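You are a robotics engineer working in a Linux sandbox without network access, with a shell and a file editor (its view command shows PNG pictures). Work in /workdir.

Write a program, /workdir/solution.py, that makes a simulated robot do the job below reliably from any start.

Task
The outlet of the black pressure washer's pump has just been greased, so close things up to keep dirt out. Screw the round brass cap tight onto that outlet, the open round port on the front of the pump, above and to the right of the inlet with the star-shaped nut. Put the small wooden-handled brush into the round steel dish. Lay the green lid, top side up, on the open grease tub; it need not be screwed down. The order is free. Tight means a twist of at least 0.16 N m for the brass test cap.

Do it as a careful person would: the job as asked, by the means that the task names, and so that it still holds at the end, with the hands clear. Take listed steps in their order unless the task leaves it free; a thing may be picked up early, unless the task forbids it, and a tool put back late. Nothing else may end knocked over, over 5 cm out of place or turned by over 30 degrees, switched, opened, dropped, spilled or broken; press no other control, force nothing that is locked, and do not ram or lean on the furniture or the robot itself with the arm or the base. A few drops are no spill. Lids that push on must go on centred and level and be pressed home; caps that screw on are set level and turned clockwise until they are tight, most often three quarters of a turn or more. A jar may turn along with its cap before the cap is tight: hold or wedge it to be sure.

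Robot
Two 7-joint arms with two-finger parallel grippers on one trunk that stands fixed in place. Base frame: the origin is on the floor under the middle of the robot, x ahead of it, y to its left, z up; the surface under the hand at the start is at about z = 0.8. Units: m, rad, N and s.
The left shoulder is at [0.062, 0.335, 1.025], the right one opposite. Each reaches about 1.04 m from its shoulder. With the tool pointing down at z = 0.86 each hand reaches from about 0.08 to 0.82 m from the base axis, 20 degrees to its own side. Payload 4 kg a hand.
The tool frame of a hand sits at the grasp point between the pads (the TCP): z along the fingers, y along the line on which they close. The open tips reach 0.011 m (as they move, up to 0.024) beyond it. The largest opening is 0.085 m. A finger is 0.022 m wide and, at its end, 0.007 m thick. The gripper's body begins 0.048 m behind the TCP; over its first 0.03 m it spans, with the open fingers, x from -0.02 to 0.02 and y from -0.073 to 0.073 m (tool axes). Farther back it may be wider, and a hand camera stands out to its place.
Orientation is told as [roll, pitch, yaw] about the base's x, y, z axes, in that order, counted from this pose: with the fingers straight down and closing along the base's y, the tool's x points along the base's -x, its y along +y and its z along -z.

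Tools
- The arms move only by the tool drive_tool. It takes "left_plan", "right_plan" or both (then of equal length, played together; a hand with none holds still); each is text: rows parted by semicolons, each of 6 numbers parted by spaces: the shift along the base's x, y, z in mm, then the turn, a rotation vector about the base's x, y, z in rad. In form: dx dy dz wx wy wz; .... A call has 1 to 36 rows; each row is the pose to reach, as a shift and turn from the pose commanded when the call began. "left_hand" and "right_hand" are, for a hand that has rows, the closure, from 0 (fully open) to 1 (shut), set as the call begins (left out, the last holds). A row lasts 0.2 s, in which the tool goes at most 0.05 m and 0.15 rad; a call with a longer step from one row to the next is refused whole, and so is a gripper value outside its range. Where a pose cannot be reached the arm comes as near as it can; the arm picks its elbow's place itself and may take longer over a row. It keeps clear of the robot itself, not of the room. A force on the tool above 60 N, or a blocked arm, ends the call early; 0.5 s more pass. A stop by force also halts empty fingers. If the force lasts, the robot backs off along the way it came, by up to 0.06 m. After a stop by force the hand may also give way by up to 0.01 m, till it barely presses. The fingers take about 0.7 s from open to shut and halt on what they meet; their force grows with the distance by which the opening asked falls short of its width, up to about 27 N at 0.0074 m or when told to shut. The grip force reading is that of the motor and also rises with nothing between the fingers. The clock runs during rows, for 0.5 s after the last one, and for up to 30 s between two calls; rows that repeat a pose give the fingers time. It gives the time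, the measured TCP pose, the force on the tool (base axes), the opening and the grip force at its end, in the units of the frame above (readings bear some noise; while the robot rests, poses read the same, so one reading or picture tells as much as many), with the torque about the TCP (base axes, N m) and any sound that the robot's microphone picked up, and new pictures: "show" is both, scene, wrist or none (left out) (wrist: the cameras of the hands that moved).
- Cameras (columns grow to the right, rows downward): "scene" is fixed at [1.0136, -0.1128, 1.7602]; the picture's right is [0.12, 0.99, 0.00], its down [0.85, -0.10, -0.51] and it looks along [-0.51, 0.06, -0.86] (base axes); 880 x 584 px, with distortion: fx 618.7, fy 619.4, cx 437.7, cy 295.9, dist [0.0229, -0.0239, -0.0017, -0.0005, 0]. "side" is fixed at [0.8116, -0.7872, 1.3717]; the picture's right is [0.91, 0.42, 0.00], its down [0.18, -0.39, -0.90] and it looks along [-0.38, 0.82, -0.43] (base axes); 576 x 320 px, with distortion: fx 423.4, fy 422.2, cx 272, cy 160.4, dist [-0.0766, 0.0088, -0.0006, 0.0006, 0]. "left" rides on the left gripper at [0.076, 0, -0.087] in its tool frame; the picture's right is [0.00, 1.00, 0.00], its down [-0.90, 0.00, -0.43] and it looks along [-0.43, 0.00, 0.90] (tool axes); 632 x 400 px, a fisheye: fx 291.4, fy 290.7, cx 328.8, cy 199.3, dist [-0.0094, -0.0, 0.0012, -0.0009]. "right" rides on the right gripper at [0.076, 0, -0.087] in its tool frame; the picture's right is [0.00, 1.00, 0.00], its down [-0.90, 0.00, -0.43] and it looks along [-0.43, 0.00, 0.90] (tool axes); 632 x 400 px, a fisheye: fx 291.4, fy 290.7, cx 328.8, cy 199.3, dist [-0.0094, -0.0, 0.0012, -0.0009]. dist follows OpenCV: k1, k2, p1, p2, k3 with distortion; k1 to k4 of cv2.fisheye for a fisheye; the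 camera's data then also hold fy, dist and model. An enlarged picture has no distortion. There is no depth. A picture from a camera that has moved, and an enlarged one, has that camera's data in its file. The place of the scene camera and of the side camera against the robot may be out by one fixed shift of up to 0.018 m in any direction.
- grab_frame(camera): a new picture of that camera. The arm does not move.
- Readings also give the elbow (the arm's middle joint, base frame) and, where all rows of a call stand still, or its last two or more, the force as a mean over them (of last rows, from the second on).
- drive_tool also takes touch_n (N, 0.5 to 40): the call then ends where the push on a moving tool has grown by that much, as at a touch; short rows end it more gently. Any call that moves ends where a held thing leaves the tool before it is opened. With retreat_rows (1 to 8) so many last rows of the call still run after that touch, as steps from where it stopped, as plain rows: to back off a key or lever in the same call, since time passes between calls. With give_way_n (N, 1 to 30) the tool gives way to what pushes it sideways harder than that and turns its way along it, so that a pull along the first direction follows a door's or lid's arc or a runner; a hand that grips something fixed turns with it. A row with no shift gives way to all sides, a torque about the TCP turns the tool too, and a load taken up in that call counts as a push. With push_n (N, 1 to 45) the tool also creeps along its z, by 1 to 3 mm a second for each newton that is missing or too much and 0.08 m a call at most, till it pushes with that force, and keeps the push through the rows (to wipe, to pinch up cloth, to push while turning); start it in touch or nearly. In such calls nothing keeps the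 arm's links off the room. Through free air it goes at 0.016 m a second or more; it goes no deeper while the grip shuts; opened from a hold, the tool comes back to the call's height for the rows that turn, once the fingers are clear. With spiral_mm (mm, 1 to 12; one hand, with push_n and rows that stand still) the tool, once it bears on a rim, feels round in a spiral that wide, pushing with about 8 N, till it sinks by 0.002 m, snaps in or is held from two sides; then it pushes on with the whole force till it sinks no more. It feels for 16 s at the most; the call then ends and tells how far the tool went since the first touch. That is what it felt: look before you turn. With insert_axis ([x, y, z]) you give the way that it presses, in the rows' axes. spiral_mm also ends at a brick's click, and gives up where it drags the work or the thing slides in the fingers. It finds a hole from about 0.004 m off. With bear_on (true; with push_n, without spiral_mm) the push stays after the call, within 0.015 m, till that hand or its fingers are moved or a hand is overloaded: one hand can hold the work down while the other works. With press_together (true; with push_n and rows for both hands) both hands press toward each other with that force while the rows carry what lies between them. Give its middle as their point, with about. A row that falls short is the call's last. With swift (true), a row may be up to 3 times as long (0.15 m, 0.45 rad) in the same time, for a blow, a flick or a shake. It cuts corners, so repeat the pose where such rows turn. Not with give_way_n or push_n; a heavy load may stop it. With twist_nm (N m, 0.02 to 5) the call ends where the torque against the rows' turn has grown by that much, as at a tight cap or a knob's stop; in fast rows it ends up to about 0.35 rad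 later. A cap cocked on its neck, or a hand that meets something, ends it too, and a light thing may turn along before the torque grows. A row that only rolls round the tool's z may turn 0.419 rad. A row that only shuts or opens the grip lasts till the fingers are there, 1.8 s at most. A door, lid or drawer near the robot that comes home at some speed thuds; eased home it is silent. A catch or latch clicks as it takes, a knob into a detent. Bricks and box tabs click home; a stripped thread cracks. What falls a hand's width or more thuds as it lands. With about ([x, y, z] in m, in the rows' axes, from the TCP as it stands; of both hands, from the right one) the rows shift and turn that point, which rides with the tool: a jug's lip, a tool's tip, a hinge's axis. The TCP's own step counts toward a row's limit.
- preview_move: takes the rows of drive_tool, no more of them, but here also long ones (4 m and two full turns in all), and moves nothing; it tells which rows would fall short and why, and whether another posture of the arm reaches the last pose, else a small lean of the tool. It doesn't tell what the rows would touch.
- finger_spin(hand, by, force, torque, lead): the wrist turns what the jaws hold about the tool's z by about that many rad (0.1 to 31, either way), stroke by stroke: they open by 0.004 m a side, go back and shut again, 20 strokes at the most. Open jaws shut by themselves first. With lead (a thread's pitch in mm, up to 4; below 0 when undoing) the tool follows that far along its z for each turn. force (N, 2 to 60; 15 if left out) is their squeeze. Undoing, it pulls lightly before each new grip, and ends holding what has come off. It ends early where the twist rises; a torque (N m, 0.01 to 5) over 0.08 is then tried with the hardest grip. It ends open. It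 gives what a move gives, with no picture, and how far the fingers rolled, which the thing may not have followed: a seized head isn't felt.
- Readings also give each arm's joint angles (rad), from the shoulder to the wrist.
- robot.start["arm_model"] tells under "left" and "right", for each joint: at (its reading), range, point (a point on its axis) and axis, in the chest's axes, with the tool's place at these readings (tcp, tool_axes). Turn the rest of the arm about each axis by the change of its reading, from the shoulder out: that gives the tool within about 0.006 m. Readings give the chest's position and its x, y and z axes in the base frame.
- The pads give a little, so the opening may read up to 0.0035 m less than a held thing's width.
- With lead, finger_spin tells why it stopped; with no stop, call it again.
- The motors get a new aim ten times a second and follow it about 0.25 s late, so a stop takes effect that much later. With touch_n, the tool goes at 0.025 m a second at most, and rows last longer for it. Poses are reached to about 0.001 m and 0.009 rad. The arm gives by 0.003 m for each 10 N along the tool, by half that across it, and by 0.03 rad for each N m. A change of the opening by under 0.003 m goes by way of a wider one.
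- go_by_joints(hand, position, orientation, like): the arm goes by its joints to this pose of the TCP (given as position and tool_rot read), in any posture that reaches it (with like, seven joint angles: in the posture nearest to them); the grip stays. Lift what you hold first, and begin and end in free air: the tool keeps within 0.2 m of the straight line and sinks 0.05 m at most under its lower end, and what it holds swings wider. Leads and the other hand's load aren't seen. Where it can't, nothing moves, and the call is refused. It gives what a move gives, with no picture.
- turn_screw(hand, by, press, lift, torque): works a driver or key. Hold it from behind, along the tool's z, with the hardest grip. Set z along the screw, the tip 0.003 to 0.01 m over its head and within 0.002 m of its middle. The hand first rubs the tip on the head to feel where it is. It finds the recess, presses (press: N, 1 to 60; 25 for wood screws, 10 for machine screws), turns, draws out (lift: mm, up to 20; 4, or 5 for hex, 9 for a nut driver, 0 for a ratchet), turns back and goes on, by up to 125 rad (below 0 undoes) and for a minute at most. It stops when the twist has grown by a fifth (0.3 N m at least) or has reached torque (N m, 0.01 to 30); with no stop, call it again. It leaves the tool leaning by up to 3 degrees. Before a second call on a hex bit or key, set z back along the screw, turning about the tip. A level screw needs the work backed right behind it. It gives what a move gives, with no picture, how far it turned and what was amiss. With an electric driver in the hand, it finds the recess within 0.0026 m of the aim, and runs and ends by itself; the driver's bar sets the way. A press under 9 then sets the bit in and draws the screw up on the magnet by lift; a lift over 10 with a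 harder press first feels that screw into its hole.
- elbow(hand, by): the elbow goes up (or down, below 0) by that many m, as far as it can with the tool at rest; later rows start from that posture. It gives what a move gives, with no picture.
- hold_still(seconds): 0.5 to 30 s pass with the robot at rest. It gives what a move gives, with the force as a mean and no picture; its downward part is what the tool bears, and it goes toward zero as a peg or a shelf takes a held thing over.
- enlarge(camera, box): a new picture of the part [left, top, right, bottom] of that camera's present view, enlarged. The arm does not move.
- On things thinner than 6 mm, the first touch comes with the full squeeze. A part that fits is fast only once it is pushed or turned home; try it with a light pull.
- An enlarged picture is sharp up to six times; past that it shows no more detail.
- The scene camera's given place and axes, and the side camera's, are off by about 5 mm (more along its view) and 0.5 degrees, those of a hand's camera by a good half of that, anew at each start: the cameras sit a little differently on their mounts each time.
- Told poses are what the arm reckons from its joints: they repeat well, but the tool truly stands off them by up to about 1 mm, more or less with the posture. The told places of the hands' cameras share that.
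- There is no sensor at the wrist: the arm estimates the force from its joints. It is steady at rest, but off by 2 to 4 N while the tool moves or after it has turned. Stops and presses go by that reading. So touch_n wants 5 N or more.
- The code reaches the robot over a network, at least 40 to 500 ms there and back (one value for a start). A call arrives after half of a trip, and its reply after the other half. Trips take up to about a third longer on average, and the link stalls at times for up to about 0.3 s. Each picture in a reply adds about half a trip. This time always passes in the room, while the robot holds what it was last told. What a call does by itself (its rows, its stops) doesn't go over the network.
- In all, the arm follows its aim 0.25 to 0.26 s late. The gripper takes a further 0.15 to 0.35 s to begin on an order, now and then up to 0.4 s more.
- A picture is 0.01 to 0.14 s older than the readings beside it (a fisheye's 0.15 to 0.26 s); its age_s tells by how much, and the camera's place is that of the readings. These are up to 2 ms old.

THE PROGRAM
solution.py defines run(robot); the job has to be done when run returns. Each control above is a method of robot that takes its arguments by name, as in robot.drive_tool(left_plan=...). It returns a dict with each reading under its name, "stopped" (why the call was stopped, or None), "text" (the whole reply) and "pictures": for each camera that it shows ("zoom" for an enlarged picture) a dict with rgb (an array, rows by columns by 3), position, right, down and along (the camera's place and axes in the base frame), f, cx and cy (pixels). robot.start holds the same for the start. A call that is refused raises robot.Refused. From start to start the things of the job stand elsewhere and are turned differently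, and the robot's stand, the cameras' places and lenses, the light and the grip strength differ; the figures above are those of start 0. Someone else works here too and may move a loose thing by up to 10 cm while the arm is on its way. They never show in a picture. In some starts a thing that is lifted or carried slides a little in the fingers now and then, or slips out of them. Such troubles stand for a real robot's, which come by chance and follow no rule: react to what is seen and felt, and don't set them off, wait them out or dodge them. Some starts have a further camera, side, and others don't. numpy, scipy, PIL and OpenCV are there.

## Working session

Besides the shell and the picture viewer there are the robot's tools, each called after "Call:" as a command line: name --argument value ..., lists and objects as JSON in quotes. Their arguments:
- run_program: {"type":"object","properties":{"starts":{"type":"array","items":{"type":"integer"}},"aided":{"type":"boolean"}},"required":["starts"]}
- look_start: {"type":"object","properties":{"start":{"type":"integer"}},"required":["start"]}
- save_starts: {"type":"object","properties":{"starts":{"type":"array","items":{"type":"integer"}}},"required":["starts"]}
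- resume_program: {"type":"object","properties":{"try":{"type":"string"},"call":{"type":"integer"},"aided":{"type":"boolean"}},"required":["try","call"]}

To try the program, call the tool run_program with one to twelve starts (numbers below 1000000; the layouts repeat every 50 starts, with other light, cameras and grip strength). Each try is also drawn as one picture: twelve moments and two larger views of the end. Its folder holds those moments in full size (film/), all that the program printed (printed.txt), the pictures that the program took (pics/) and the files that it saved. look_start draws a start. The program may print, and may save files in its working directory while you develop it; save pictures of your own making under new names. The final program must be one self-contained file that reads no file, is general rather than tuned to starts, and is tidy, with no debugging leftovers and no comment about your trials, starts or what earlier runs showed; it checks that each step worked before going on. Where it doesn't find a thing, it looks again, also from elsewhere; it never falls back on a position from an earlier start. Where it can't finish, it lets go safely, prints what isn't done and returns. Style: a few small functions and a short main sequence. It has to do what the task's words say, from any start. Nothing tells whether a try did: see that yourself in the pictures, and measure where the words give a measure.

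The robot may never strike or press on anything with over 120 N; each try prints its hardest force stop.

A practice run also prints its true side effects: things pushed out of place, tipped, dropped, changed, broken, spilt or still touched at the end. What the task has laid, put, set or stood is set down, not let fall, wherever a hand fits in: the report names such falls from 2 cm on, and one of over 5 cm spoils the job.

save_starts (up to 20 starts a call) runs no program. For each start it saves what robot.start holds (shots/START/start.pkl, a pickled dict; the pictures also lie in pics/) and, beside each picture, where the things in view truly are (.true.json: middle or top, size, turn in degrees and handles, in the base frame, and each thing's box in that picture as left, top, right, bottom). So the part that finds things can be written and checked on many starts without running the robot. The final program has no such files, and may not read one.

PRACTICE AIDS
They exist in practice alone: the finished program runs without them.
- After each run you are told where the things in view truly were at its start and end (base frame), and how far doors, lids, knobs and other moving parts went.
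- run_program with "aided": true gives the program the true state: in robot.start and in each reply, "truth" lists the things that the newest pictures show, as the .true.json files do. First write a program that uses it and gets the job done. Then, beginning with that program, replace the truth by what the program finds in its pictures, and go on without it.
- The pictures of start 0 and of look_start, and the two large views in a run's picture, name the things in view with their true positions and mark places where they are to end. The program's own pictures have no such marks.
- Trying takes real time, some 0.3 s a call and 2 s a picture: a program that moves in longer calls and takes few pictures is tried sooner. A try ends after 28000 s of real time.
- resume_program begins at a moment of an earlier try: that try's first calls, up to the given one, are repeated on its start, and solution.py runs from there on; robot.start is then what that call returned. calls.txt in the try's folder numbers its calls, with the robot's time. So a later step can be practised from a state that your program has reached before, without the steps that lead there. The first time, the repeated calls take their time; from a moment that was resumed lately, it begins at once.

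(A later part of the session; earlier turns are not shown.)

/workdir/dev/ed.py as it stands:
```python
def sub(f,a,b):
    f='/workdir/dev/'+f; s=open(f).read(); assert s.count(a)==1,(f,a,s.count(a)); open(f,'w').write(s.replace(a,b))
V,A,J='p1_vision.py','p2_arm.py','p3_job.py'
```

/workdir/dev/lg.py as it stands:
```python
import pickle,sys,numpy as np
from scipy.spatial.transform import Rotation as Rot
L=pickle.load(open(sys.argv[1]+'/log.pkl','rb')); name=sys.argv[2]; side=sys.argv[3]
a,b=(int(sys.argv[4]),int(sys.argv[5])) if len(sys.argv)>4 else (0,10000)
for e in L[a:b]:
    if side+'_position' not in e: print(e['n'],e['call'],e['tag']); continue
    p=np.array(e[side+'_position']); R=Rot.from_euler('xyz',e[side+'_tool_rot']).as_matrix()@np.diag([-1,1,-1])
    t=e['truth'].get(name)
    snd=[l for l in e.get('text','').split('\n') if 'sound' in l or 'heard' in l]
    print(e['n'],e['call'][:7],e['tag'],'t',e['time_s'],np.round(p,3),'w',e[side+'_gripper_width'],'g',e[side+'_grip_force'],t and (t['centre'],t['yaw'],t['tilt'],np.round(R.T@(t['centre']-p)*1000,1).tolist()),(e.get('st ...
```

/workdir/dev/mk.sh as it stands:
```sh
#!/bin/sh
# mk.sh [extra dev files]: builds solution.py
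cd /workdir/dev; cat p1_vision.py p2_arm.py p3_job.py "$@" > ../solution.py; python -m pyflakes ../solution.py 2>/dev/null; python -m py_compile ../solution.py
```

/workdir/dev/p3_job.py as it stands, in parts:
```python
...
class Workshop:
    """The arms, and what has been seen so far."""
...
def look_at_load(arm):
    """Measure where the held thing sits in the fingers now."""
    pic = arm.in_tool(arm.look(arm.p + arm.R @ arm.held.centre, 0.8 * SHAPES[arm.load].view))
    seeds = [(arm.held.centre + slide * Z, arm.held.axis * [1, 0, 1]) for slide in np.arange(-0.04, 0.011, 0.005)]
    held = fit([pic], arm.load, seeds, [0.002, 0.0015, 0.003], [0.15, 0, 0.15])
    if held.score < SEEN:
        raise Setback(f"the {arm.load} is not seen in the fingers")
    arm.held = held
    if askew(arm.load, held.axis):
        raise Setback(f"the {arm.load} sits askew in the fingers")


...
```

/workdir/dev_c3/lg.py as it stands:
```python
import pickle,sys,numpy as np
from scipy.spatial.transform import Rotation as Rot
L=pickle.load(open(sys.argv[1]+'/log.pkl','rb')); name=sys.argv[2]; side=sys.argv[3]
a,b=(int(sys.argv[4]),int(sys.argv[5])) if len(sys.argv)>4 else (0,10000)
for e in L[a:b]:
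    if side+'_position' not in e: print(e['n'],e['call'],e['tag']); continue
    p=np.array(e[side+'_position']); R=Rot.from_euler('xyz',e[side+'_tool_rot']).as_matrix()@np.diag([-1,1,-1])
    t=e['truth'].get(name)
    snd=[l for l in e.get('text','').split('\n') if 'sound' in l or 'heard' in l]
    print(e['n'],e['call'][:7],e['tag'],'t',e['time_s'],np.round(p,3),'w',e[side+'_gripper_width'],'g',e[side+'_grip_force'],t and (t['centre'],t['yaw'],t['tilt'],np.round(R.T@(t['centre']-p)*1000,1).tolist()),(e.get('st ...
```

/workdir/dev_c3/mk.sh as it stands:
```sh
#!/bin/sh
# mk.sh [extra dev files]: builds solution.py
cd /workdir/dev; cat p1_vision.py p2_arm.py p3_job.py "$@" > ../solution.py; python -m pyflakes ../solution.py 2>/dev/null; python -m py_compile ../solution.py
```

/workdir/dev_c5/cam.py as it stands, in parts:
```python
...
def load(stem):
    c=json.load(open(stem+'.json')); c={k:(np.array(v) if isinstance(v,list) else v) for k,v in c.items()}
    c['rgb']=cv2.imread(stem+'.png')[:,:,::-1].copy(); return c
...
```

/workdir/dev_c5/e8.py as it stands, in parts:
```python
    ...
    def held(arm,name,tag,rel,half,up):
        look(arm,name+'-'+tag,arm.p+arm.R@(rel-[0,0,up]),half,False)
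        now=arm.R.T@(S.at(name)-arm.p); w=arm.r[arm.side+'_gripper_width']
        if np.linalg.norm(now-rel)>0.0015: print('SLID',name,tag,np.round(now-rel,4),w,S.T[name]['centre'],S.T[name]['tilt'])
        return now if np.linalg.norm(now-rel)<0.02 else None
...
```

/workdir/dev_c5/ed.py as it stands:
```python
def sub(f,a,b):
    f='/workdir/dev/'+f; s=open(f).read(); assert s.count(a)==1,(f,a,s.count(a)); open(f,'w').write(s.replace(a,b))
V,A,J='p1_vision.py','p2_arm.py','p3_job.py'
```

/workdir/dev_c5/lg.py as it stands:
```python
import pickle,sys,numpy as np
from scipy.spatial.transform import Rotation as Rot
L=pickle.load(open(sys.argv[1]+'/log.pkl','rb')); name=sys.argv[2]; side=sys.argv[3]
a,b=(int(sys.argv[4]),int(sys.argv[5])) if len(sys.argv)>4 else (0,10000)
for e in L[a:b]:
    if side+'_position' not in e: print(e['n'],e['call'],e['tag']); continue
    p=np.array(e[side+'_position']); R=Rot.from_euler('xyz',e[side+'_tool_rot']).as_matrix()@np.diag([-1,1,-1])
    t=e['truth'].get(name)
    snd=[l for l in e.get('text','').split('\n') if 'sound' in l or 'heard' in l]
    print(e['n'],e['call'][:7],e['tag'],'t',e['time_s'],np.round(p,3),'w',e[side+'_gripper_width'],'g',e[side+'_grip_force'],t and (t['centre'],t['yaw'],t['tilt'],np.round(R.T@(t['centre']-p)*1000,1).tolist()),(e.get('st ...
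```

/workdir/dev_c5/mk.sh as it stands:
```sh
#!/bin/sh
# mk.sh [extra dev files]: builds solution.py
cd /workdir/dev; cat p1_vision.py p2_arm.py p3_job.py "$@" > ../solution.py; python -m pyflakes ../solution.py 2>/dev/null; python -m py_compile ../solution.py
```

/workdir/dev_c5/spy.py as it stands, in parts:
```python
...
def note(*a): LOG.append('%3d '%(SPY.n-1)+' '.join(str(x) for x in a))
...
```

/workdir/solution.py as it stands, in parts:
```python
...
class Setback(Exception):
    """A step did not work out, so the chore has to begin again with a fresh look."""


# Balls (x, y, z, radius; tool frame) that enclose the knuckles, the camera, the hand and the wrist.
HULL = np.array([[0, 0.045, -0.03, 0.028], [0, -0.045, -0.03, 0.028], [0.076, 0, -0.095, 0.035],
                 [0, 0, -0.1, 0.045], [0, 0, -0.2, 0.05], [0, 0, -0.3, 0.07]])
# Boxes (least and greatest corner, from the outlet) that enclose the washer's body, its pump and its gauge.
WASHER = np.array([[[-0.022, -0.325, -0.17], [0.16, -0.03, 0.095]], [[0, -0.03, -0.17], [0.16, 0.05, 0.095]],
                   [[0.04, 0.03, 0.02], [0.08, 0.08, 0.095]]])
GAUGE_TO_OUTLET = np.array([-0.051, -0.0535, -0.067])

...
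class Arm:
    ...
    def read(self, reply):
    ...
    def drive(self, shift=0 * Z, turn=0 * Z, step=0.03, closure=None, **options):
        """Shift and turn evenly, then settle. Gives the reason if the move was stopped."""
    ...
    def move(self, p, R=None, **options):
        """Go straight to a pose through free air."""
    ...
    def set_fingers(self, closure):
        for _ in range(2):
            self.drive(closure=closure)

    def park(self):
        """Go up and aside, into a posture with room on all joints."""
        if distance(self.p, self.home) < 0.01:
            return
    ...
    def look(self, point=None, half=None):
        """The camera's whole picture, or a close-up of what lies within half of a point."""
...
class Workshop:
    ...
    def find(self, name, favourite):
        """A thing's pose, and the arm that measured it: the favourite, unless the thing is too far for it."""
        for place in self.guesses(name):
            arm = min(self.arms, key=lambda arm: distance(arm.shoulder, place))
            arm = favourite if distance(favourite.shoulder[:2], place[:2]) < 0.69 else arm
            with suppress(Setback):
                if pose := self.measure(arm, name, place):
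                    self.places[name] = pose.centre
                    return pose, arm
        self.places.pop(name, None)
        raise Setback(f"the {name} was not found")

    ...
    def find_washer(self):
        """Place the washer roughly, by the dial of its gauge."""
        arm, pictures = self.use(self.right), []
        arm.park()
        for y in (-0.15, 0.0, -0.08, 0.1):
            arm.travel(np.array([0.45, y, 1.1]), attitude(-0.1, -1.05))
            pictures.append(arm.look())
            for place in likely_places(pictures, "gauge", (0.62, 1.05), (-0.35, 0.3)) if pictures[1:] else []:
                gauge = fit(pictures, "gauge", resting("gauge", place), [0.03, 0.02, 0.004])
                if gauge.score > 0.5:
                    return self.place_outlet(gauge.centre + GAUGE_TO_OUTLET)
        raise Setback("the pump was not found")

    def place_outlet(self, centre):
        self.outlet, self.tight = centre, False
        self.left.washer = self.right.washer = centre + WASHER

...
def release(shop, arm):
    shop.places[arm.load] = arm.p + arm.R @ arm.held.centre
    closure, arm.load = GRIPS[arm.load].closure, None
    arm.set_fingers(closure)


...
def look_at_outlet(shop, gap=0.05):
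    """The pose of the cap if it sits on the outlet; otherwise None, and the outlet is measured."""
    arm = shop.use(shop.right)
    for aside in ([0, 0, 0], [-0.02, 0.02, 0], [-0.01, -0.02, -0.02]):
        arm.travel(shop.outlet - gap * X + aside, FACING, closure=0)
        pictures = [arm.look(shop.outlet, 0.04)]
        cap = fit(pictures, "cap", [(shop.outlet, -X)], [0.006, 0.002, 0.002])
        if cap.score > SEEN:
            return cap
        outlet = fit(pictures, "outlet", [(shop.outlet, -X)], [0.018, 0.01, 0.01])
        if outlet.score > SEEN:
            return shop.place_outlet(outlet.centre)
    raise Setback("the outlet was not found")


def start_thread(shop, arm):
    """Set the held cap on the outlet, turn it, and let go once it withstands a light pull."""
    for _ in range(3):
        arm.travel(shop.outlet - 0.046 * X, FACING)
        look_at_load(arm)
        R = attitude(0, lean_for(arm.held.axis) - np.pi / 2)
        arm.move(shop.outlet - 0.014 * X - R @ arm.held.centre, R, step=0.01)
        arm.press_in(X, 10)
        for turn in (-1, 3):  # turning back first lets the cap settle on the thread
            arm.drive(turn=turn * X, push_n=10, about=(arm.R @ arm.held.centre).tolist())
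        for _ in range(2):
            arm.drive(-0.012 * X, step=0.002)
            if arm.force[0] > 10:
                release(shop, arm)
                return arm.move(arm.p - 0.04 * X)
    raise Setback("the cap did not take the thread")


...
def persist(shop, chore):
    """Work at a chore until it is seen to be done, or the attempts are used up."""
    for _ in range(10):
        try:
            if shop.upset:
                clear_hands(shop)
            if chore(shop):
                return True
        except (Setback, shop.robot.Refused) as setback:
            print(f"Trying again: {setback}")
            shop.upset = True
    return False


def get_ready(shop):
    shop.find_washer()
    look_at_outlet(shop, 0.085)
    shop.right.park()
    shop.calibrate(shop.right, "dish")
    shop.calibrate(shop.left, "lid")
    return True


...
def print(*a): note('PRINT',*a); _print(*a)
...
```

View /workdir/runs/025_start80/film.png

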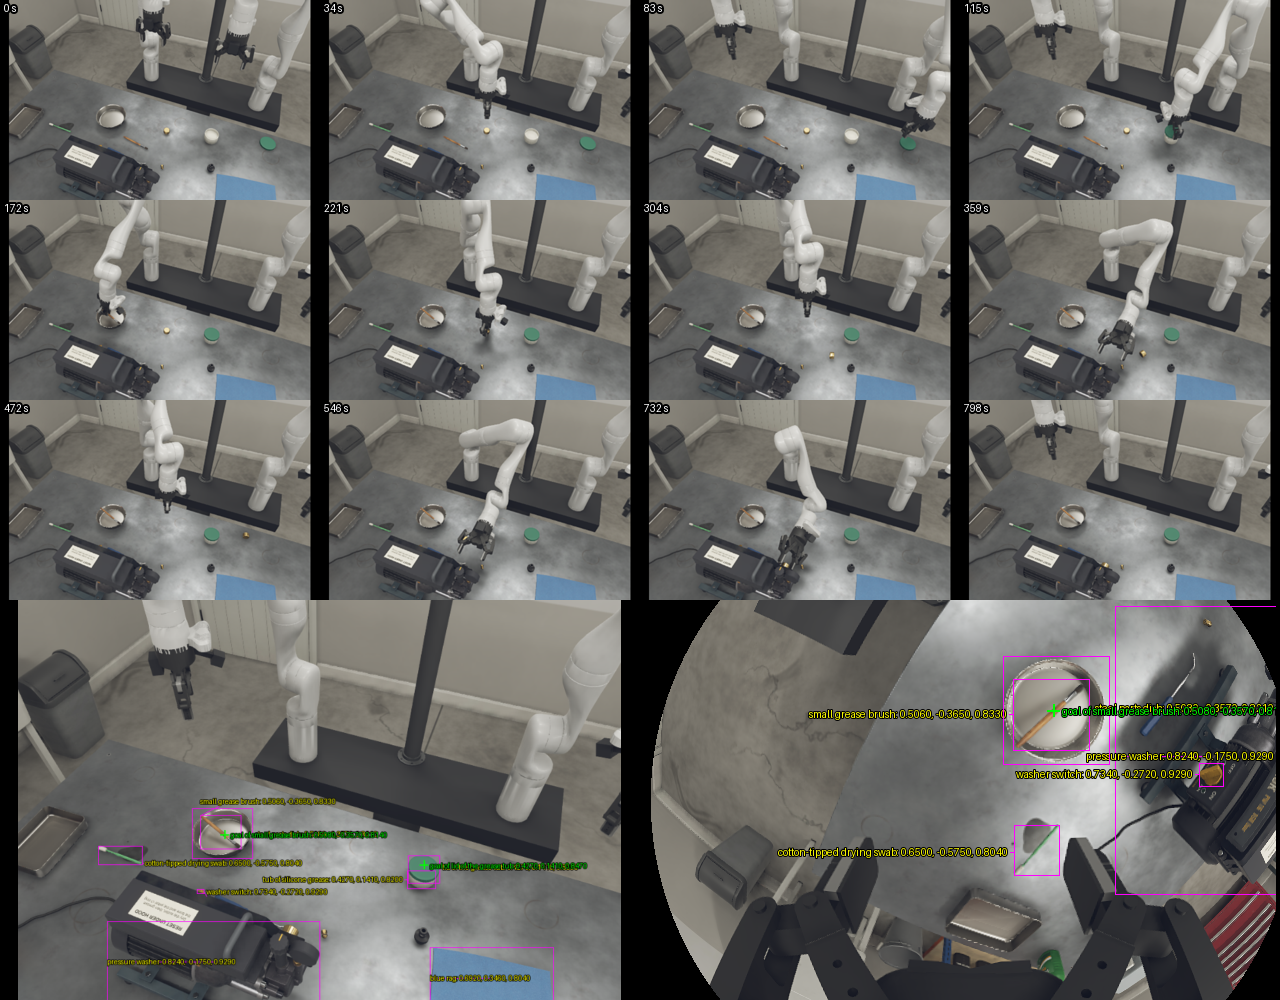

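```bash
cd /workdir/dev; python - <<'E'
from ed import *
sub(A,'''    """A step did not work out, so the chore has to begin again with a fresh look."""

''','''    """A step did not work out, so the chore has to begin again with a fresh look."""


class Missing(Setback):
    """A thing was not seen from any of the places that the cameras looked from."""

    def __init__(self, name):
        super().__init__(f"the {name} was not found")

''')
s=open(J).read()
s=s.replace('raise Setback(f"the {name} was not found")','raise Missing(name)').replace('raise Setback("the pump was not found")','raise Missing("pump")').replace('raise Setback("the outlet was not found")','raise Missing("outlet")')
open(J,'w').write(s)
sub(J,'''            return shop.place_outlet(outlet.centre)
''','''            shop.place_outlet(outlet.centre)
            return None
''')
sub(J,'''                    return self.place_outlet(gauge.centre + GAUGE_TO_OUTLET)
''','''                    self.place_outlet(gauge.centre + GAUGE_TO_OUTLET)
                    return
''')
sub(J,'''    def place_outlet(self, centre):
''','''    def place_outlet(self, centre):
        """Note where the open outlet is, and with it the washer that the hands keep clear of."""
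''')
sub(J,'''def start_thread(shop, arm):
''','''def withstands_pull(arm):
    """Draw the hand back gently, and tell whether the held thing resists."""
    for _ in range(2):
        arm.drive(-0.012 * X, step=0.002)
        if arm.force[0] > 10:
            return True
    return False


def start_thread(shop, arm):
''')
sub(J,'''        for _ in range(2):
            arm.drive(-0.012 * X, step=0.002)
            if arm.force[0] > 10:
                release(shop, arm)
                return arm.move(arm.p - 0.04 * X)
''','''        if withstands_pull(arm):
            release(shop, arm)
            arm.move(arm.p - 0.04 * X)
            return
''')
sub(J,'''    """Work at a chore until it is seen to be done, or the attempts are used up."""
    for _ in range(10):
''','''    """Work at a chore until it is seen to be done, or the attempts or the searches are used up."""
    vain_searches = 0
    for _ in range(20):
''')
sub(J,'''            print(f"Trying again: {setback}")
            shop.upset = True
''','''            print(f"Setback: {setback}")
            shop.upset = True
            vain_searches += isinstance(setback, Missing)
            if vain_searches == 3:
                break
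''')
sub(J,'''def get_ready(shop):
''','''def get_ready(shop):
    """Find the washer, and check the hands' cameras."""
''')
E
cd ..; dev/mk.sh; wc -l solution.py; awk 'length>120' solution.py; grep -n "open(\|pickle\|truth\|import" solution.py; sed -n '/^def look_at_outlet/,$p' solution.py; tail -12 runs/025_start86/calls.txt | cut -c1-220; ls runs/025_start86 runs/025_start86/pics | head -80
```

```text
825 solution.py
6:from collections import namedtuple
7:from contextlib import suppress
9:import cv2
10:import numpy as np
11:from scipy import ndimage
12:from scipy.spatial.transform import Rotation
def look_at_outlet(shop, gap=0.05):
    """The pose of the cap if it sits on the outlet; otherwise None, and the outlet is measured."""
    arm = shop.use(shop.right)
    for aside in ([0, 0, 0], [-0.02, 0.02, 0], [-0.01, -0.02, -0.02]):
        arm.travel(shop.outlet - gap * X + aside, FACING, closure=0)
        pictures = [arm.look(shop.outlet, 0.04)]
        cap = fit(pictures, "cap", [(shop.outlet, -X)], [0.006, 0.002, 0.002])
        if cap.score > SEEN:
            return cap
        outlet = fit(pictures, "outlet", [(shop.outlet, -X)], [0.018, 0.01, 0.01])
        if outlet.score > SEEN:
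            shop.place_outlet(outlet.centre)
            return None
    raise Missing("outlet")


def withstands_pull(arm):
    """Draw the hand back gently, and tell whether the held thing resists."""
    for _ in range(2):
        arm.drive(-0.012 * X, step=0.002)
        if arm.force[0] > 10:
            return True
    return False


def start_thread(shop, arm):
    """Set the held cap on the outlet, turn it, and let go once it withstands a light pull."""
    for _ in range(3):
        arm.travel(shop.outlet - 0.046 * X, FACING)
        look_at_load(arm)
        R = attitude(0, lean_for(arm.held.axis) - np.pi / 2)
        arm.move(shop.outlet - 0.014 * X - R @ arm.held.centre, R, step=0.01)
        arm.press_in(X, 10)
        for turn in (-1, 3):  # turning back first lets the cap settle on the thread
            arm.drive(turn=turn * X, push_n=10, about=(arm.R @ arm.held.centre).tolist())
        if withstands_pull(arm):
            release(shop, arm)
            arm.move(arm.p - 0.04 * X)
            return
    raise Setback("the cap did not take the thread")


def tighten(shop, arm, cap):
    arm.set_fingers(GRIPS["cap"].closure)
    arm.move(np.r_[cap.centre[0] - GRIPS["cap"].depth, shop.outlet[1:]], FACING, step=0.01)
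    for _ in range(3):
        arm.lift_elbow()
        stopped = arm.read(shop.robot.finger_spin(hand=arm.side, by=20, force=15, torque=0.3, lead=1.5))
        if stopped:
            shop.tight = "torque" in stopped
            break
    arm.move(arm.p - 0.04 * X, closure=GRIPS["cap"].closure)


def cap_outlet(shop):
    arm, cap = shop.right, look_at_outlet(shop)
    if cap and shop.tight and cap.centre[0] > shop.outlet[0] - 0.002:
        return True
    if cap:
        tighten(shop, arm, cap)
    elif fetch(shop, "cap", *shop.find("cap", arm), arm):
        start_thread(shop, arm)
    return False


# ---- Main sequence

def clear_hands(shop):
    """Set down what is still held, and take the hands away from their work."""
    for arm in shop.arms:
        if arm.load:
            set_down(shop, arm)
        elif distance(arm.p, arm.home) > 0.01:
            arm.drive(-0.05 * arm.R[:, 2])
        arm.park()
    shop.upset = False
    return True


def persist(shop, chore):
    """Work at a chore until it is seen to be done, or the attempts or the searches are used up."""
    vain_searches = 0
    for _ in range(20):
        try:
            if shop.upset:
                clear_hands(shop)
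            if chore(shop):
                return True
        except (Setback, shop.robot.Refused) as setback:
            print(f"Setback: {setback}")
            shop.upset = True
            vain_searches += isinstance(setback, Missing)
            if vain_searches == 3:
                break
    return False


def get_ready(shop):
    """Find the washer, and check the hands' cameras."""
    shop.find_washer()
    look_at_outlet(shop, 0.085)
    shop.right.park()
    shop.calibrate(shop.right, "dish")
    shop.calibrate(shop.left, "lid")
    return True


def run(robot):
    shop = Workshop(robot)
    chores = {"lid on the tub": cover_tub, "brush in the dish": stow_brush, "cap tight on the outlet": cap_outlet}
    done = dict.fromkeys(chores, False)
    if persist(shop, get_ready):
        for goal in [*chores, *chores]:  # the second round checks that each result still holds
            done[goal] = persist(shop, chores[goal])
    done["hands clear"] = persist(shop, clear_hands)
    undone = [goal for goal in done if not done[goal]]
    print(f"Not done: {', '.join(undone)}." if undone else "All done.")
121 403.0 s drive_tool
122 403.4 s enlarge
123 407.5 s drive_tool
124 407.8 s enlarge
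125 418.1 s drive_tool
126 422.5 s drive_tool
127 422.9 s enlarge
128 426.1 s drive_tool
129 427.8 s drive_tool
130 432.1 s drive_tool
131 436.2 s drive_tool
132 437.4 s go_by_joints
runs/025_start86:
calls.txt
film
film.png
fits.pkl
log.pkl
notes.txt
pics
printed.txt
solution.py

runs/025_start86/pics:
000_left.json
000_left.png
000_right.json
000_right.png
000_scene.json
000_scene.png
000_side.json
000_side.png
009_right.json
009_right.png
011_right.json
011_right.png
015_zoom.json
015_zoom.png
024_zoom.json
024_zoom.png
027_zoom.json
027_zoom.png
030_zoom.json
030_zoom.png
035_zoom.json
035_zoom.png
038_zoom.json
038_zoom.png
041_zoom.json
041_zoom.png
044_zoom.json
044_zoom.png
046_zoom.json
046_zoom.png
051_zoom.json
051_zoom.png
057_zoom.json
057_zoom.png
058_zoom.json
058_zoom.png
067_zoom.json
067_zoom.png
069_zoom.json
069_zoom.png
074_zoom.json
074_zoom.png
077_zoom.json
077_zoom.png
081_zoom.json
081_zoom.png
087_zoom.json
087_zoom.png
096_zoom.json
096_zoom.png
098_zoom.json
098_zoom.png
102_zoom.json
102_zoom.png
107_zoom.json
107_zoom.png
109_zoom.json
109_zoom.png
113_zoom.json
113_zoom.png
120_zoom.json
120_zoom.png
133_zoom.json
133_zoom.png
141_zoom.json
141_zoom.png
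148_zoom.json
148_zoom.png
```

```bash
cd /workdir; cat > dev/h_miss.py <<'E'

_lal=look_at_load; MISS=[0.013]
def look_at_load(arm):
    _lal(arm)
    if arm.load=='cap' and MISS:
        arm.held=arm.held._replace(centre=arm.held.centre+[0,MISS.pop(),0]); note('PRINT false held centre')
E
dev/mk.sh spy.py h_miss.py
```

```text
(no output)
```

Call:
run_program --starts '[136,138]' --aided true

```text
start 136: the program ran to its end; ended at 603 s after 184 calls; force stops 0; side effects: none; picture: runs/026_start136/film.png
truly, at the start (base frame, m): small grease brush middle [0.636, -0.185, 0.804], turned 82.0 degrees; parts dish top [0.418, -0.455, 0.814], turned -51.0 degrees; pressure washer middle [0.874, -0.175, 0.929], turned -90.0 degrees; lid of the grease tub middle [0.475, 0.307, 0.805], turned -33.0 degrees; tub of silicone grease middle [0.436, 0.057, 0.82], turned -7.0 degrees; steel parts dish middle [0.418, -0.455, 0.821], turned -51.0 degrees
truly, at the end (base frame, m): small grease brush middle [0.419, -0.462, 0.833], turned 90.0 degrees; parts dish top [0.418, -0.455, 0.814], turned -51.0 degrees; pressure washer middle [0.874, -0.175, 0.929], turned -90.0 degrees; lid of the grease tub middle [0.436, 0.057, 0.839], turned -33.0 degrees; tub of silicone grease middle [0.436, 0.057, 0.82], turned -7.0 degrees; steel parts dish middle [0.418, -0.455, 0.821], turned -51.0 degrees
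truly, parts that move: washer switch turns from 0 (shut) to 90 (open) degrees: 0 at the start, 0 to 0 on the way, 0 at the end; washer hood turns from 0 (shut) to 100 (open) degrees: -0 at the start, -0 to -0 on the way, -0 at the end; upper middle drawer of the work bench slides from 0 (shut) to 360 (open) mm: 0 at the start, 0 to 0 on the way, 0 at the end; inlet swivel nut turns from 0 (shut) to 360 (open) degrees: -0 at the start, -0 to -0 on the way, 0 at the end; pressure knob turns from 0 (shut) to 270 (open) degrees: 0 at the start, 0 to 0 on the way, 0 at the end; lower middle drawer of the work bench slides from 0 (shut) to 360 (open) mm: 0 at the start, 0 to 0 on the way, 0 at the end; release sleeve of the hose coupler slides from 0 (shut) to 5 (open) mm: -0 at the start, -0 to -0 on the way, -0 at the end; gauge needle turns from 0 (shut) to 270 (open) degrees: -0 at the start, -0 to -0 on the way, -0 at the end
Setback: the brush has been moved
Setback: the cap is not seen in the fingers
All done.

start 138: the program ran to its end; ended at 552 s after 174 calls; force stops 0; side effects: none; picture: runs/026_start138/film.png
truly, at the start (base frame, m): small grease brush middle [0.586, -0.135, 0.804], turned 82.0 degrees; parts dish top [0.363, -0.28, 0.814], turned 4.0 degrees; pressure washer middle [0.824, -0.124, 0.929], turned -90.0 degrees; lid of the grease tub middle [0.335, 0.189, 0.805], turned -150.0 degrees; tub of silicone grease middle [0.348, -0.025, 0.82], turned 68.0 degrees; brass test cap middle [0.47, -0.02, 0.809], turned -90.0 degrees; steel parts dish middle [0.363, -0.28, 0.821], turned 4.0 degrees
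truly, at the end (base frame, m): small grease brush middle [0.363, -0.287, 0.833], turned 90.0 degrees; parts dish top [0.363, -0.28, 0.814], turned 4.0 degrees; pressure washer middle [0.824, -0.125, 0.929], turned -90.0 degrees; lid of the grease tub middle [0.348, -0.024, 0.839], turned -121.0 degrees; tub of silicone grease middle [0.348, -0.024, 0.82], turned 68.0 degrees; steel parts dish middle [0.363, -0.28, 0.821], turned 4.0 degrees; hose nipple for the inlet middle [0.585, 0.23, 0.821], turned -90.0 degrees; cotton-tipped drying swab middle [0.65, -0.525, 0.804], turned -90.0 degrees; blue rag middle [0.691, 0.396, 0.804], its own corners [[0.555, 0.496, 0.803], [0.596, 0.26, 0.804], [0.829, 0.301, 0.803], [0.793, 0.53, 0.803]], 100% lying open; washer switch middle [0.734, -0.222, 0.929], turned to 0.0 degrees (shut 0.0, open 90.0)
truly, parts that move: washer switch turns from 0 (shut) to 90 (open) degrees: 0 at the start, 0 to 0 on the way, 0 at the end; washer hood turns from 0 (shut) to 100 (open) degrees: -0 at the start, -0 to -0 on the way, -0 at the end; pressure knob turns from 0 (shut) to 270 (open) degrees: 0 at the start, 0 to 0 on the way, 0 at the end; inlet swivel nut turns from 0 (shut) to 360 (open) degrees: -0 at the start, -0 to -0 on the way, 0 at the end; upper middle drawer of the work bench slides from 0 (shut) to 360 (open) mm: 0 at the start, 0 to 0 on the way, 0 at the end; release sleeve of the hose coupler slides from 0 (shut) to 5 (open) mm: -0 at the start, -0 to -0 on the way, -0 at the end; gauge needle turns from 0 (shut) to 270 (open) degrees: -0 at the start, -0 to -0 on the way, -0 at the end; upper right drawer of the work bench slides from 0 (shut) to 360 (open) mm: 0 at the start, 0 to 0 on the way, 0 at the end
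Setback: the cap is not seen in the fingers
Setback: the cap slipped out of the fingers
All done.
```

```bash
cd /workdir; python dev/chk.py 'runs/026*' v; python dev/lg.py runs/026_start138 cap right 90 112 | cut -c1-230
```

```text
026_start136 185 cap [ 3.  -0.5 -0. ] lid [ 0.  0. 19.] t0 brush [ 1. -7. 12.] [('9.442', 'the twist at the wrist rose ')]
       11 look_at_outlet outlet 0.69 [-4.1 -3.5 -4.1]
       60 pick brush 0.00 [52.  31.9 -0.9]
       67 measure brush 0.67 [  2.2 -42.1   0.4]
       100 pick cap 0.42 [ 1.1 -0.5  0.6]
       114 look_at_load cap 0.04 [16.8 12.  -2.9]
       138 pick cap 0.35 [ 1.1 -0.5  0.9]
       60 PRINT Setback: the brush has been moved
       73 stop stow_brush/fetch/pick/feel: stopped in row 33 (right hand): the force on the tool changed by as much as was asked; the commanded pose now
       106 PRINT false held centre
       114 PRINT Setback: the cap is not seen in the fingers
026_start138 175 cap [ 3.  -0.5 -0. ] lid [ 0.  0. 19.] t0 brush [ 0. -7. 12.] [('9.442', 'the twist at the wrist rose ')]
       101 look_at_load cap 0.04 [ 7.  14.3  1.9]
       93 PRINT false held centre
       101 PRINT Setback: the cap is not seen in the fingers
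       107 stop clear_hands/set_down/put/travel/skirt/move: stopped in row 10 (right hand): the held thing left the tool; the commanded pose is now the measu
       107 PRINT Setback: the cap slipped out of the fingers
90 drive_t cap_outlet/fetch/pick/move t 252.9 [ 0.468 -0.021  0.884] w 0.0296 g 21.5 ([0.47, -0.021, 0.868], -85.0, 0, [-1.3, 0.7, 16.4]) 
91 drive_t cap_outlet/start_thread/travel/skirt/move t 255.2 [ 0.45 -0.08  0.95] w 0.0296 g 21.4 ([0.452, -0.08, 0.934], -124.0, 1, [-0.8, 1.5, 16.3]) 
92 drive_t cap_outlet/start_thread/travel/skirt/move t 259.3 [ 0.702 -0.002  0.963] w 0.0296 g 22.0 ([0.719, -0.002, 0.964], -90.0, 90, [-1.1, 0.0, 16.8]) 
93 enlarge cap_outlet/start_thread/look_at_load/look_at_load/look
94 drive_t cap_outlet/start_thread/move t 262.7 [ 0.718 -0.015  0.963] w 0.0296 g 21.7 ([0.735, -0.015, 0.965], -91.0, 91, [-1.5, 0.1, 16.9]) 
95 drive_t cap_outlet/start_thread/press_in t 280.2 [ 0.725 -0.014  0.964] w 0.0296 g 21.6 ([0.741, -0.014, 0.966], -89.0, 90, [-1.5, 0.4, 16.4]) 
96 drive_t cap_outlet/start_thread t 282.8 [ 0.725 -0.012  0.975] w 0.0296 g 22.0 ([0.741, -0.01, 0.976], 75.0, 89, [-1.4, 0.0, 16.0]) 
97 drive_t cap_outlet/start_thread t 288.7 [0.726 0.002 0.954] w 0.0291 g 21.5 ([0.741, 0.001, 0.953], -89.0, 90, [-0.9, -0.4, 15.4]) 
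98 drive_t cap_outlet/start_thread/withstands_pull t 291.1 [0.718 0.    0.957] w 0.0291 g 22.0 ([0.733, -0.001, 0.956], -89.0, 90, [-1.1, -0.2, 14.6]) 
99 drive_t cap_outlet/start_thread/withstands_pull t 293.6 [0.707 0.    0.956] w 0.0291 g 22.1 ([0.722, -0.001, 0.955], -89.0, 90, [-1.3, -0.1, 15.2]) 
100 drive_t cap_outlet/start_thread/travel/skirt/move t 297.9 [ 0.702 -0.003  0.964] w 0.0291 g 22.2 ([0.717, -0.003, 0.965], -89.0, 89, [-1.5, -0.3, 14.9]) 
101 enlarge cap_outlet/start_thread/look_at_load/look_at_load/look
102 grab_frame clear_hands/set_down/clear_spot/fixed_views
103 grab_frame clear_hands/set_down/clear_spot/fixed_views
104 grab_frame clear_hands/set_down/clear_spot/look
105 drive_t clear_hands/set_down/put/travel/move t 302.2 [ 0.652 -0.002  0.964] w 0.0291 g 21.6 ([0.667, -0.002, 0.965], -89.0, 89, [-1.2, 0.2, 15.2]) 
106 drive_t clear_hands/set_down/put/travel/skirt/move t 306.3 [ 0.45 -0.08  0.95] w 0.0291 g 21.8 ([0.452, -0.081, 0.935], -117.0, 1, [-1.1, 1.4, 14.6]) 
107 drive_t clear_hands/set_down/put/travel/skirt/move t 309.3 [0.549 0.122 0.885] w 0.0 g 17.7 ([0.526, 0.07, 0.809], -94.0, 0, [-20.0, -52.7, 76.9]) stopped in row 10 (right hand): the held thing left the tool
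108 drive_t clear_hands t 310.8 [0.548 0.123 0.935] w 0.0 g 18.0 ([0.526, 0.07, 0.809], -94.0, 0, [-20.2, -51.7, 126.9]) 
109 drive_t clear_hands/park/travel/skirt/move t 316.1 [ 0.42 -0.44  1.15] w 0.0 g 17.6 None 
110 go_by_j clear_hands/park t 316.9 [ 0.42 -0.44  1.15] w 0.0 g 17.6 None 
111 drive_t cap_outlet/look_at_outlet/travel/skirt/move t 320.9 [ 0.45 -0.08  0.95] w 0.0 g 17.2 ([0.526, 0.07, 0.809], -94.0, 0, [112.7, 124.7, 141.2]) 
```

```bash
cd /workdir/dev; python - <<'E'
from ed import *
sub(J,'''    seeds = [(arm.held.centre + slide * Z, arm.held.axis * [1, 0, 1]) for slide in np.arange(-0.04, 0.011, 0.005)]
''','''    centre, axis = arm.held.centre * [1, 0, 1], arm.held.axis * [1, 0, 1]  # the pads keep it between them
    seeds = [(centre + slide * Z, axis) for slide in np.arange(-0.04, 0.011, 0.005)]
''')
E
cat >> h_miss.py <<'E'

_measure=Workshop.measure
def measure(self,arm,name,place):
    pose=_measure(self,arm,name,place)
    return None if name=='cap' and self.outlet[0]>0.78 else pose
Workshop.measure=measure
E
cd ..; dev/mk.sh spy.py h_miss.py
```

```text
(no output)
```

Call:
run_program --starts '[186,188]' --aided true

```text
start 186: the program ran to its end; ended at 1445 s after 530 calls; force stops 0; side effects: none; picture: runs/027_start186/film.png
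truly, at the start (base frame, m): small grease brush middle [0.636, -0.185, 0.804], turned 82.0 degrees; parts dish top [0.418, -0.455, 0.814], turned -51.0 degrees; pressure washer middle [0.874, -0.174, 0.929], turned -90.0 degrees; lid of the grease tub middle [0.475, 0.307, 0.805], turned -33.0 degrees; tub of silicone grease middle [0.436, 0.057, 0.82], turned -7.0 degrees; steel parts dish middle [0.418, -0.455, 0.821], turned -51.0 degrees
truly, at the end (base frame, m): small grease brush middle [0.42, -0.463, 0.833], turned 90.0 degrees; parts dish top [0.418, -0.455, 0.814], turned -51.0 degrees; pressure washer middle [0.874, -0.174, 0.929], turned -90.0 degrees; lid of the grease tub middle [0.436, 0.057, 0.839], turned -35.0 degrees; tub of silicone grease middle [0.436, 0.057, 0.82], turned -6.0 degrees; steel parts dish middle [0.418, -0.455, 0.821], turned -51.0 degrees
truly, parts that move: washer switch turns from 0 (shut) to 90 (open) degrees: 0 at the start, 0 to 0 on the way, 0 at the end; washer hood turns from 0 (shut) to 100 (open) degrees: -0 at the start, -0 to -0 on the way, -0 at the end; upper middle drawer of the work bench slides from 0 (shut) to 360 (open) mm: 0 at the start, 0 to 0 on the way, 0 at the end; inlet swivel nut turns from 0 (shut) to 360 (open) degrees: -0 at the start, -0 to -0 on the way, -0 at the end; pressure knob turns from 0 (shut) to 270 (open) degrees: 0 at the start, 0 to 0 on the way, 0 at the end; lower middle drawer of the work bench slides from 0 (shut) to 360 (open) mm: 0 at the start, 0 to 0 on the way, 0 at the end; release sleeve of the hose coupler slides from 0 (shut) to 5 (open) mm: -0 at the start, -0 to -0 on the way, -0 at the end; gauge needle turns from 0 (shut) to 270 (open) degrees: -0 at the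 start, -0 to -0 on the way, -0 at the end
Setback: the cap was not found
Setback: the cap was not found
Setback: the cap was not found
Setback: the cap was not found
Setback: the cap was not found
Setback: the cap was not found
Not done: cap tight on the outlet.

start 188: the program ran to its end; ended at 528 s after 155 calls; force stops 0; side effects: none; picture: runs/027_start188/film.png
truly, at the start (base frame, m): small grease brush middle [0.586, -0.135, 0.804], turned 82.0 degrees; parts dish top [0.363, -0.28, 0.814], turned 4.0 degrees; pressure washer middle [0.824, -0.125, 0.929], turned -90.0 degrees; lid of the grease tub middle [0.335, 0.189, 0.805], turned -150.0 degrees; tub of silicone grease middle [0.348, -0.025, 0.82], turned 68.0 degrees; steel parts dish middle [0.363, -0.28, 0.821], turned 4.0 degrees
truly, at the end (base frame, m): small grease brush middle [0.361, -0.289, 0.833], turned 75.0 degrees; parts dish top [0.363, -0.28, 0.814], turned 4.0 degrees; pressure washer middle [0.824, -0.125, 0.929], turned -90.0 degrees; lid of the grease tub middle [0.347, -0.025, 0.839], turned -120.0 degrees; tub of silicone grease middle [0.347, -0.025, 0.82], turned 68.0 degrees; steel parts dish middle [0.363, -0.28, 0.821], turned 4.0 degrees; hose nipple for the inlet middle [0.585, 0.23, 0.821], turned -90.0 degrees; cotton-tipped drying swab middle [0.65, -0.525, 0.804], turned -90.0 degrees; washer switch middle [0.734, -0.222, 0.929], turned to 0.0 degrees (shut 0.0, open 90.0); blue rag middle [0.692, 0.396, 0.804], its own corners [[0.555, 0.496, 0.803], [0.596, 0.26, 0.804], [0.829, 0.301, 0.803], [0.793, 0.53, 0.803]], 100% lying open
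truly, parts that move: washer switch turns from 0 (shut) to 90 (open) degrees: 0 at the start, 0 to 0 on the way, 0 at the end; washer hood turns from 0 (shut) to 100 (open) degrees: -0 at the start, -0 to -0 on the way, -0 at the end; pressure knob turns from 0 (shut) to 270 (open) degrees: 0 at the start, 0 to 0 on the way, 0 at the end; inlet swivel nut turns from 0 (shut) to 360 (open) degrees: -0 at the start, -0 to -0 on the way, 0 at the end; upper middle drawer of the work bench slides from 0 (shut) to 360 (open) mm: 0 at the start, 0 to 0 on the way, 0 at the end; release sleeve of the hose coupler slides from 0 (shut) to 5 (open) mm: -0 at the start, -0 to -0 on the way, -0 at the end; gauge needle turns from 0 (shut) to 270 (open) degrees: -0 at the start, -0 to -0 on the way, -0 at the end; upper right drawer of the work bench slides from 0 (shut) to 360 (open) mm: 0 at the start, 0 to 0 on the way, 0 at the end
Setback: the brush has been moved
All done.
```

```bash
cd /workdir; python dev/chk.py 'runs/027_start188' v; python - <<'E'
import pickle,numpy as np
F=pickle.load(open('runs/027_start186/fits.pkl','rb'))
import collections
c=collections.Counter()
for f in F:
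    if f['who']=='measure' and f['name']=='cap':
        c[(tuple(np.round(f['pose'][0][:2],2)),round(float(f['pose'][2]),1))]+=1
for k,v in sorted(c.items()): print([float(x) for x in k[0]],k[1],v)
E
grep -c . runs/027_start186/notes.txt; grep " stop \|LEANT\|ELBOW" runs/027_start186/notes.txt | cut -c1-140
```

```text
027_start188 156 cap [ 3.  -0.5 -0. ] lid [ 0.  0. 19.] t0 brush [-2. -9. 12.] [('9.809', 'the twist at the wrist rose ')]
       60 pick brush 0.00 [-54.7 -60.3   1.5]
       67 measure brush 0.29 [-12.1 -52.1   8.5]
       74 pick brush 0.67 [-0.6  0.2 -5.1]
       60 PRINT Setback: the brush has been moved
       107 PRINT false held centre
[0.42, -0.52] 0.2 2
[0.42, -0.48] 0.2 1
[0.42, -0.48] 0.3 1
[0.42, -0.45] 0.2 28
[0.52, -0.07] 0.5 10
[0.52, -0.07] 0.6 28
[0.71, -0.03] 0.1 12
[0.86, 0.13] 0.3 2
138
 44 stop cover_tub/put/feel: stopped in row 14 (left hand): the force on the tool changed by as much as was asked; the commanded pose now l
 67 stop stow_brush/put/feel: stopped in row 22 (right hand): the force on the tool changed by as much as was asked; the commanded pose now 
145 ELBOW cap_outlet/find/measure/measure/close_ups/travel/lift_elbow
203 ELBOW cap_outlet/find/measure/measure/close_ups/travel/lift_elbow
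288 ELBOW cap_outlet/find/measure/measure/close_ups/travel/lift_elbow
431 ELBOW cap_outlet/find/measure/measure/close_ups/travel/lift_elbow
502 ELBOW cap_outlet/find/measure/measure/close_ups/travel/lift_elbow
```

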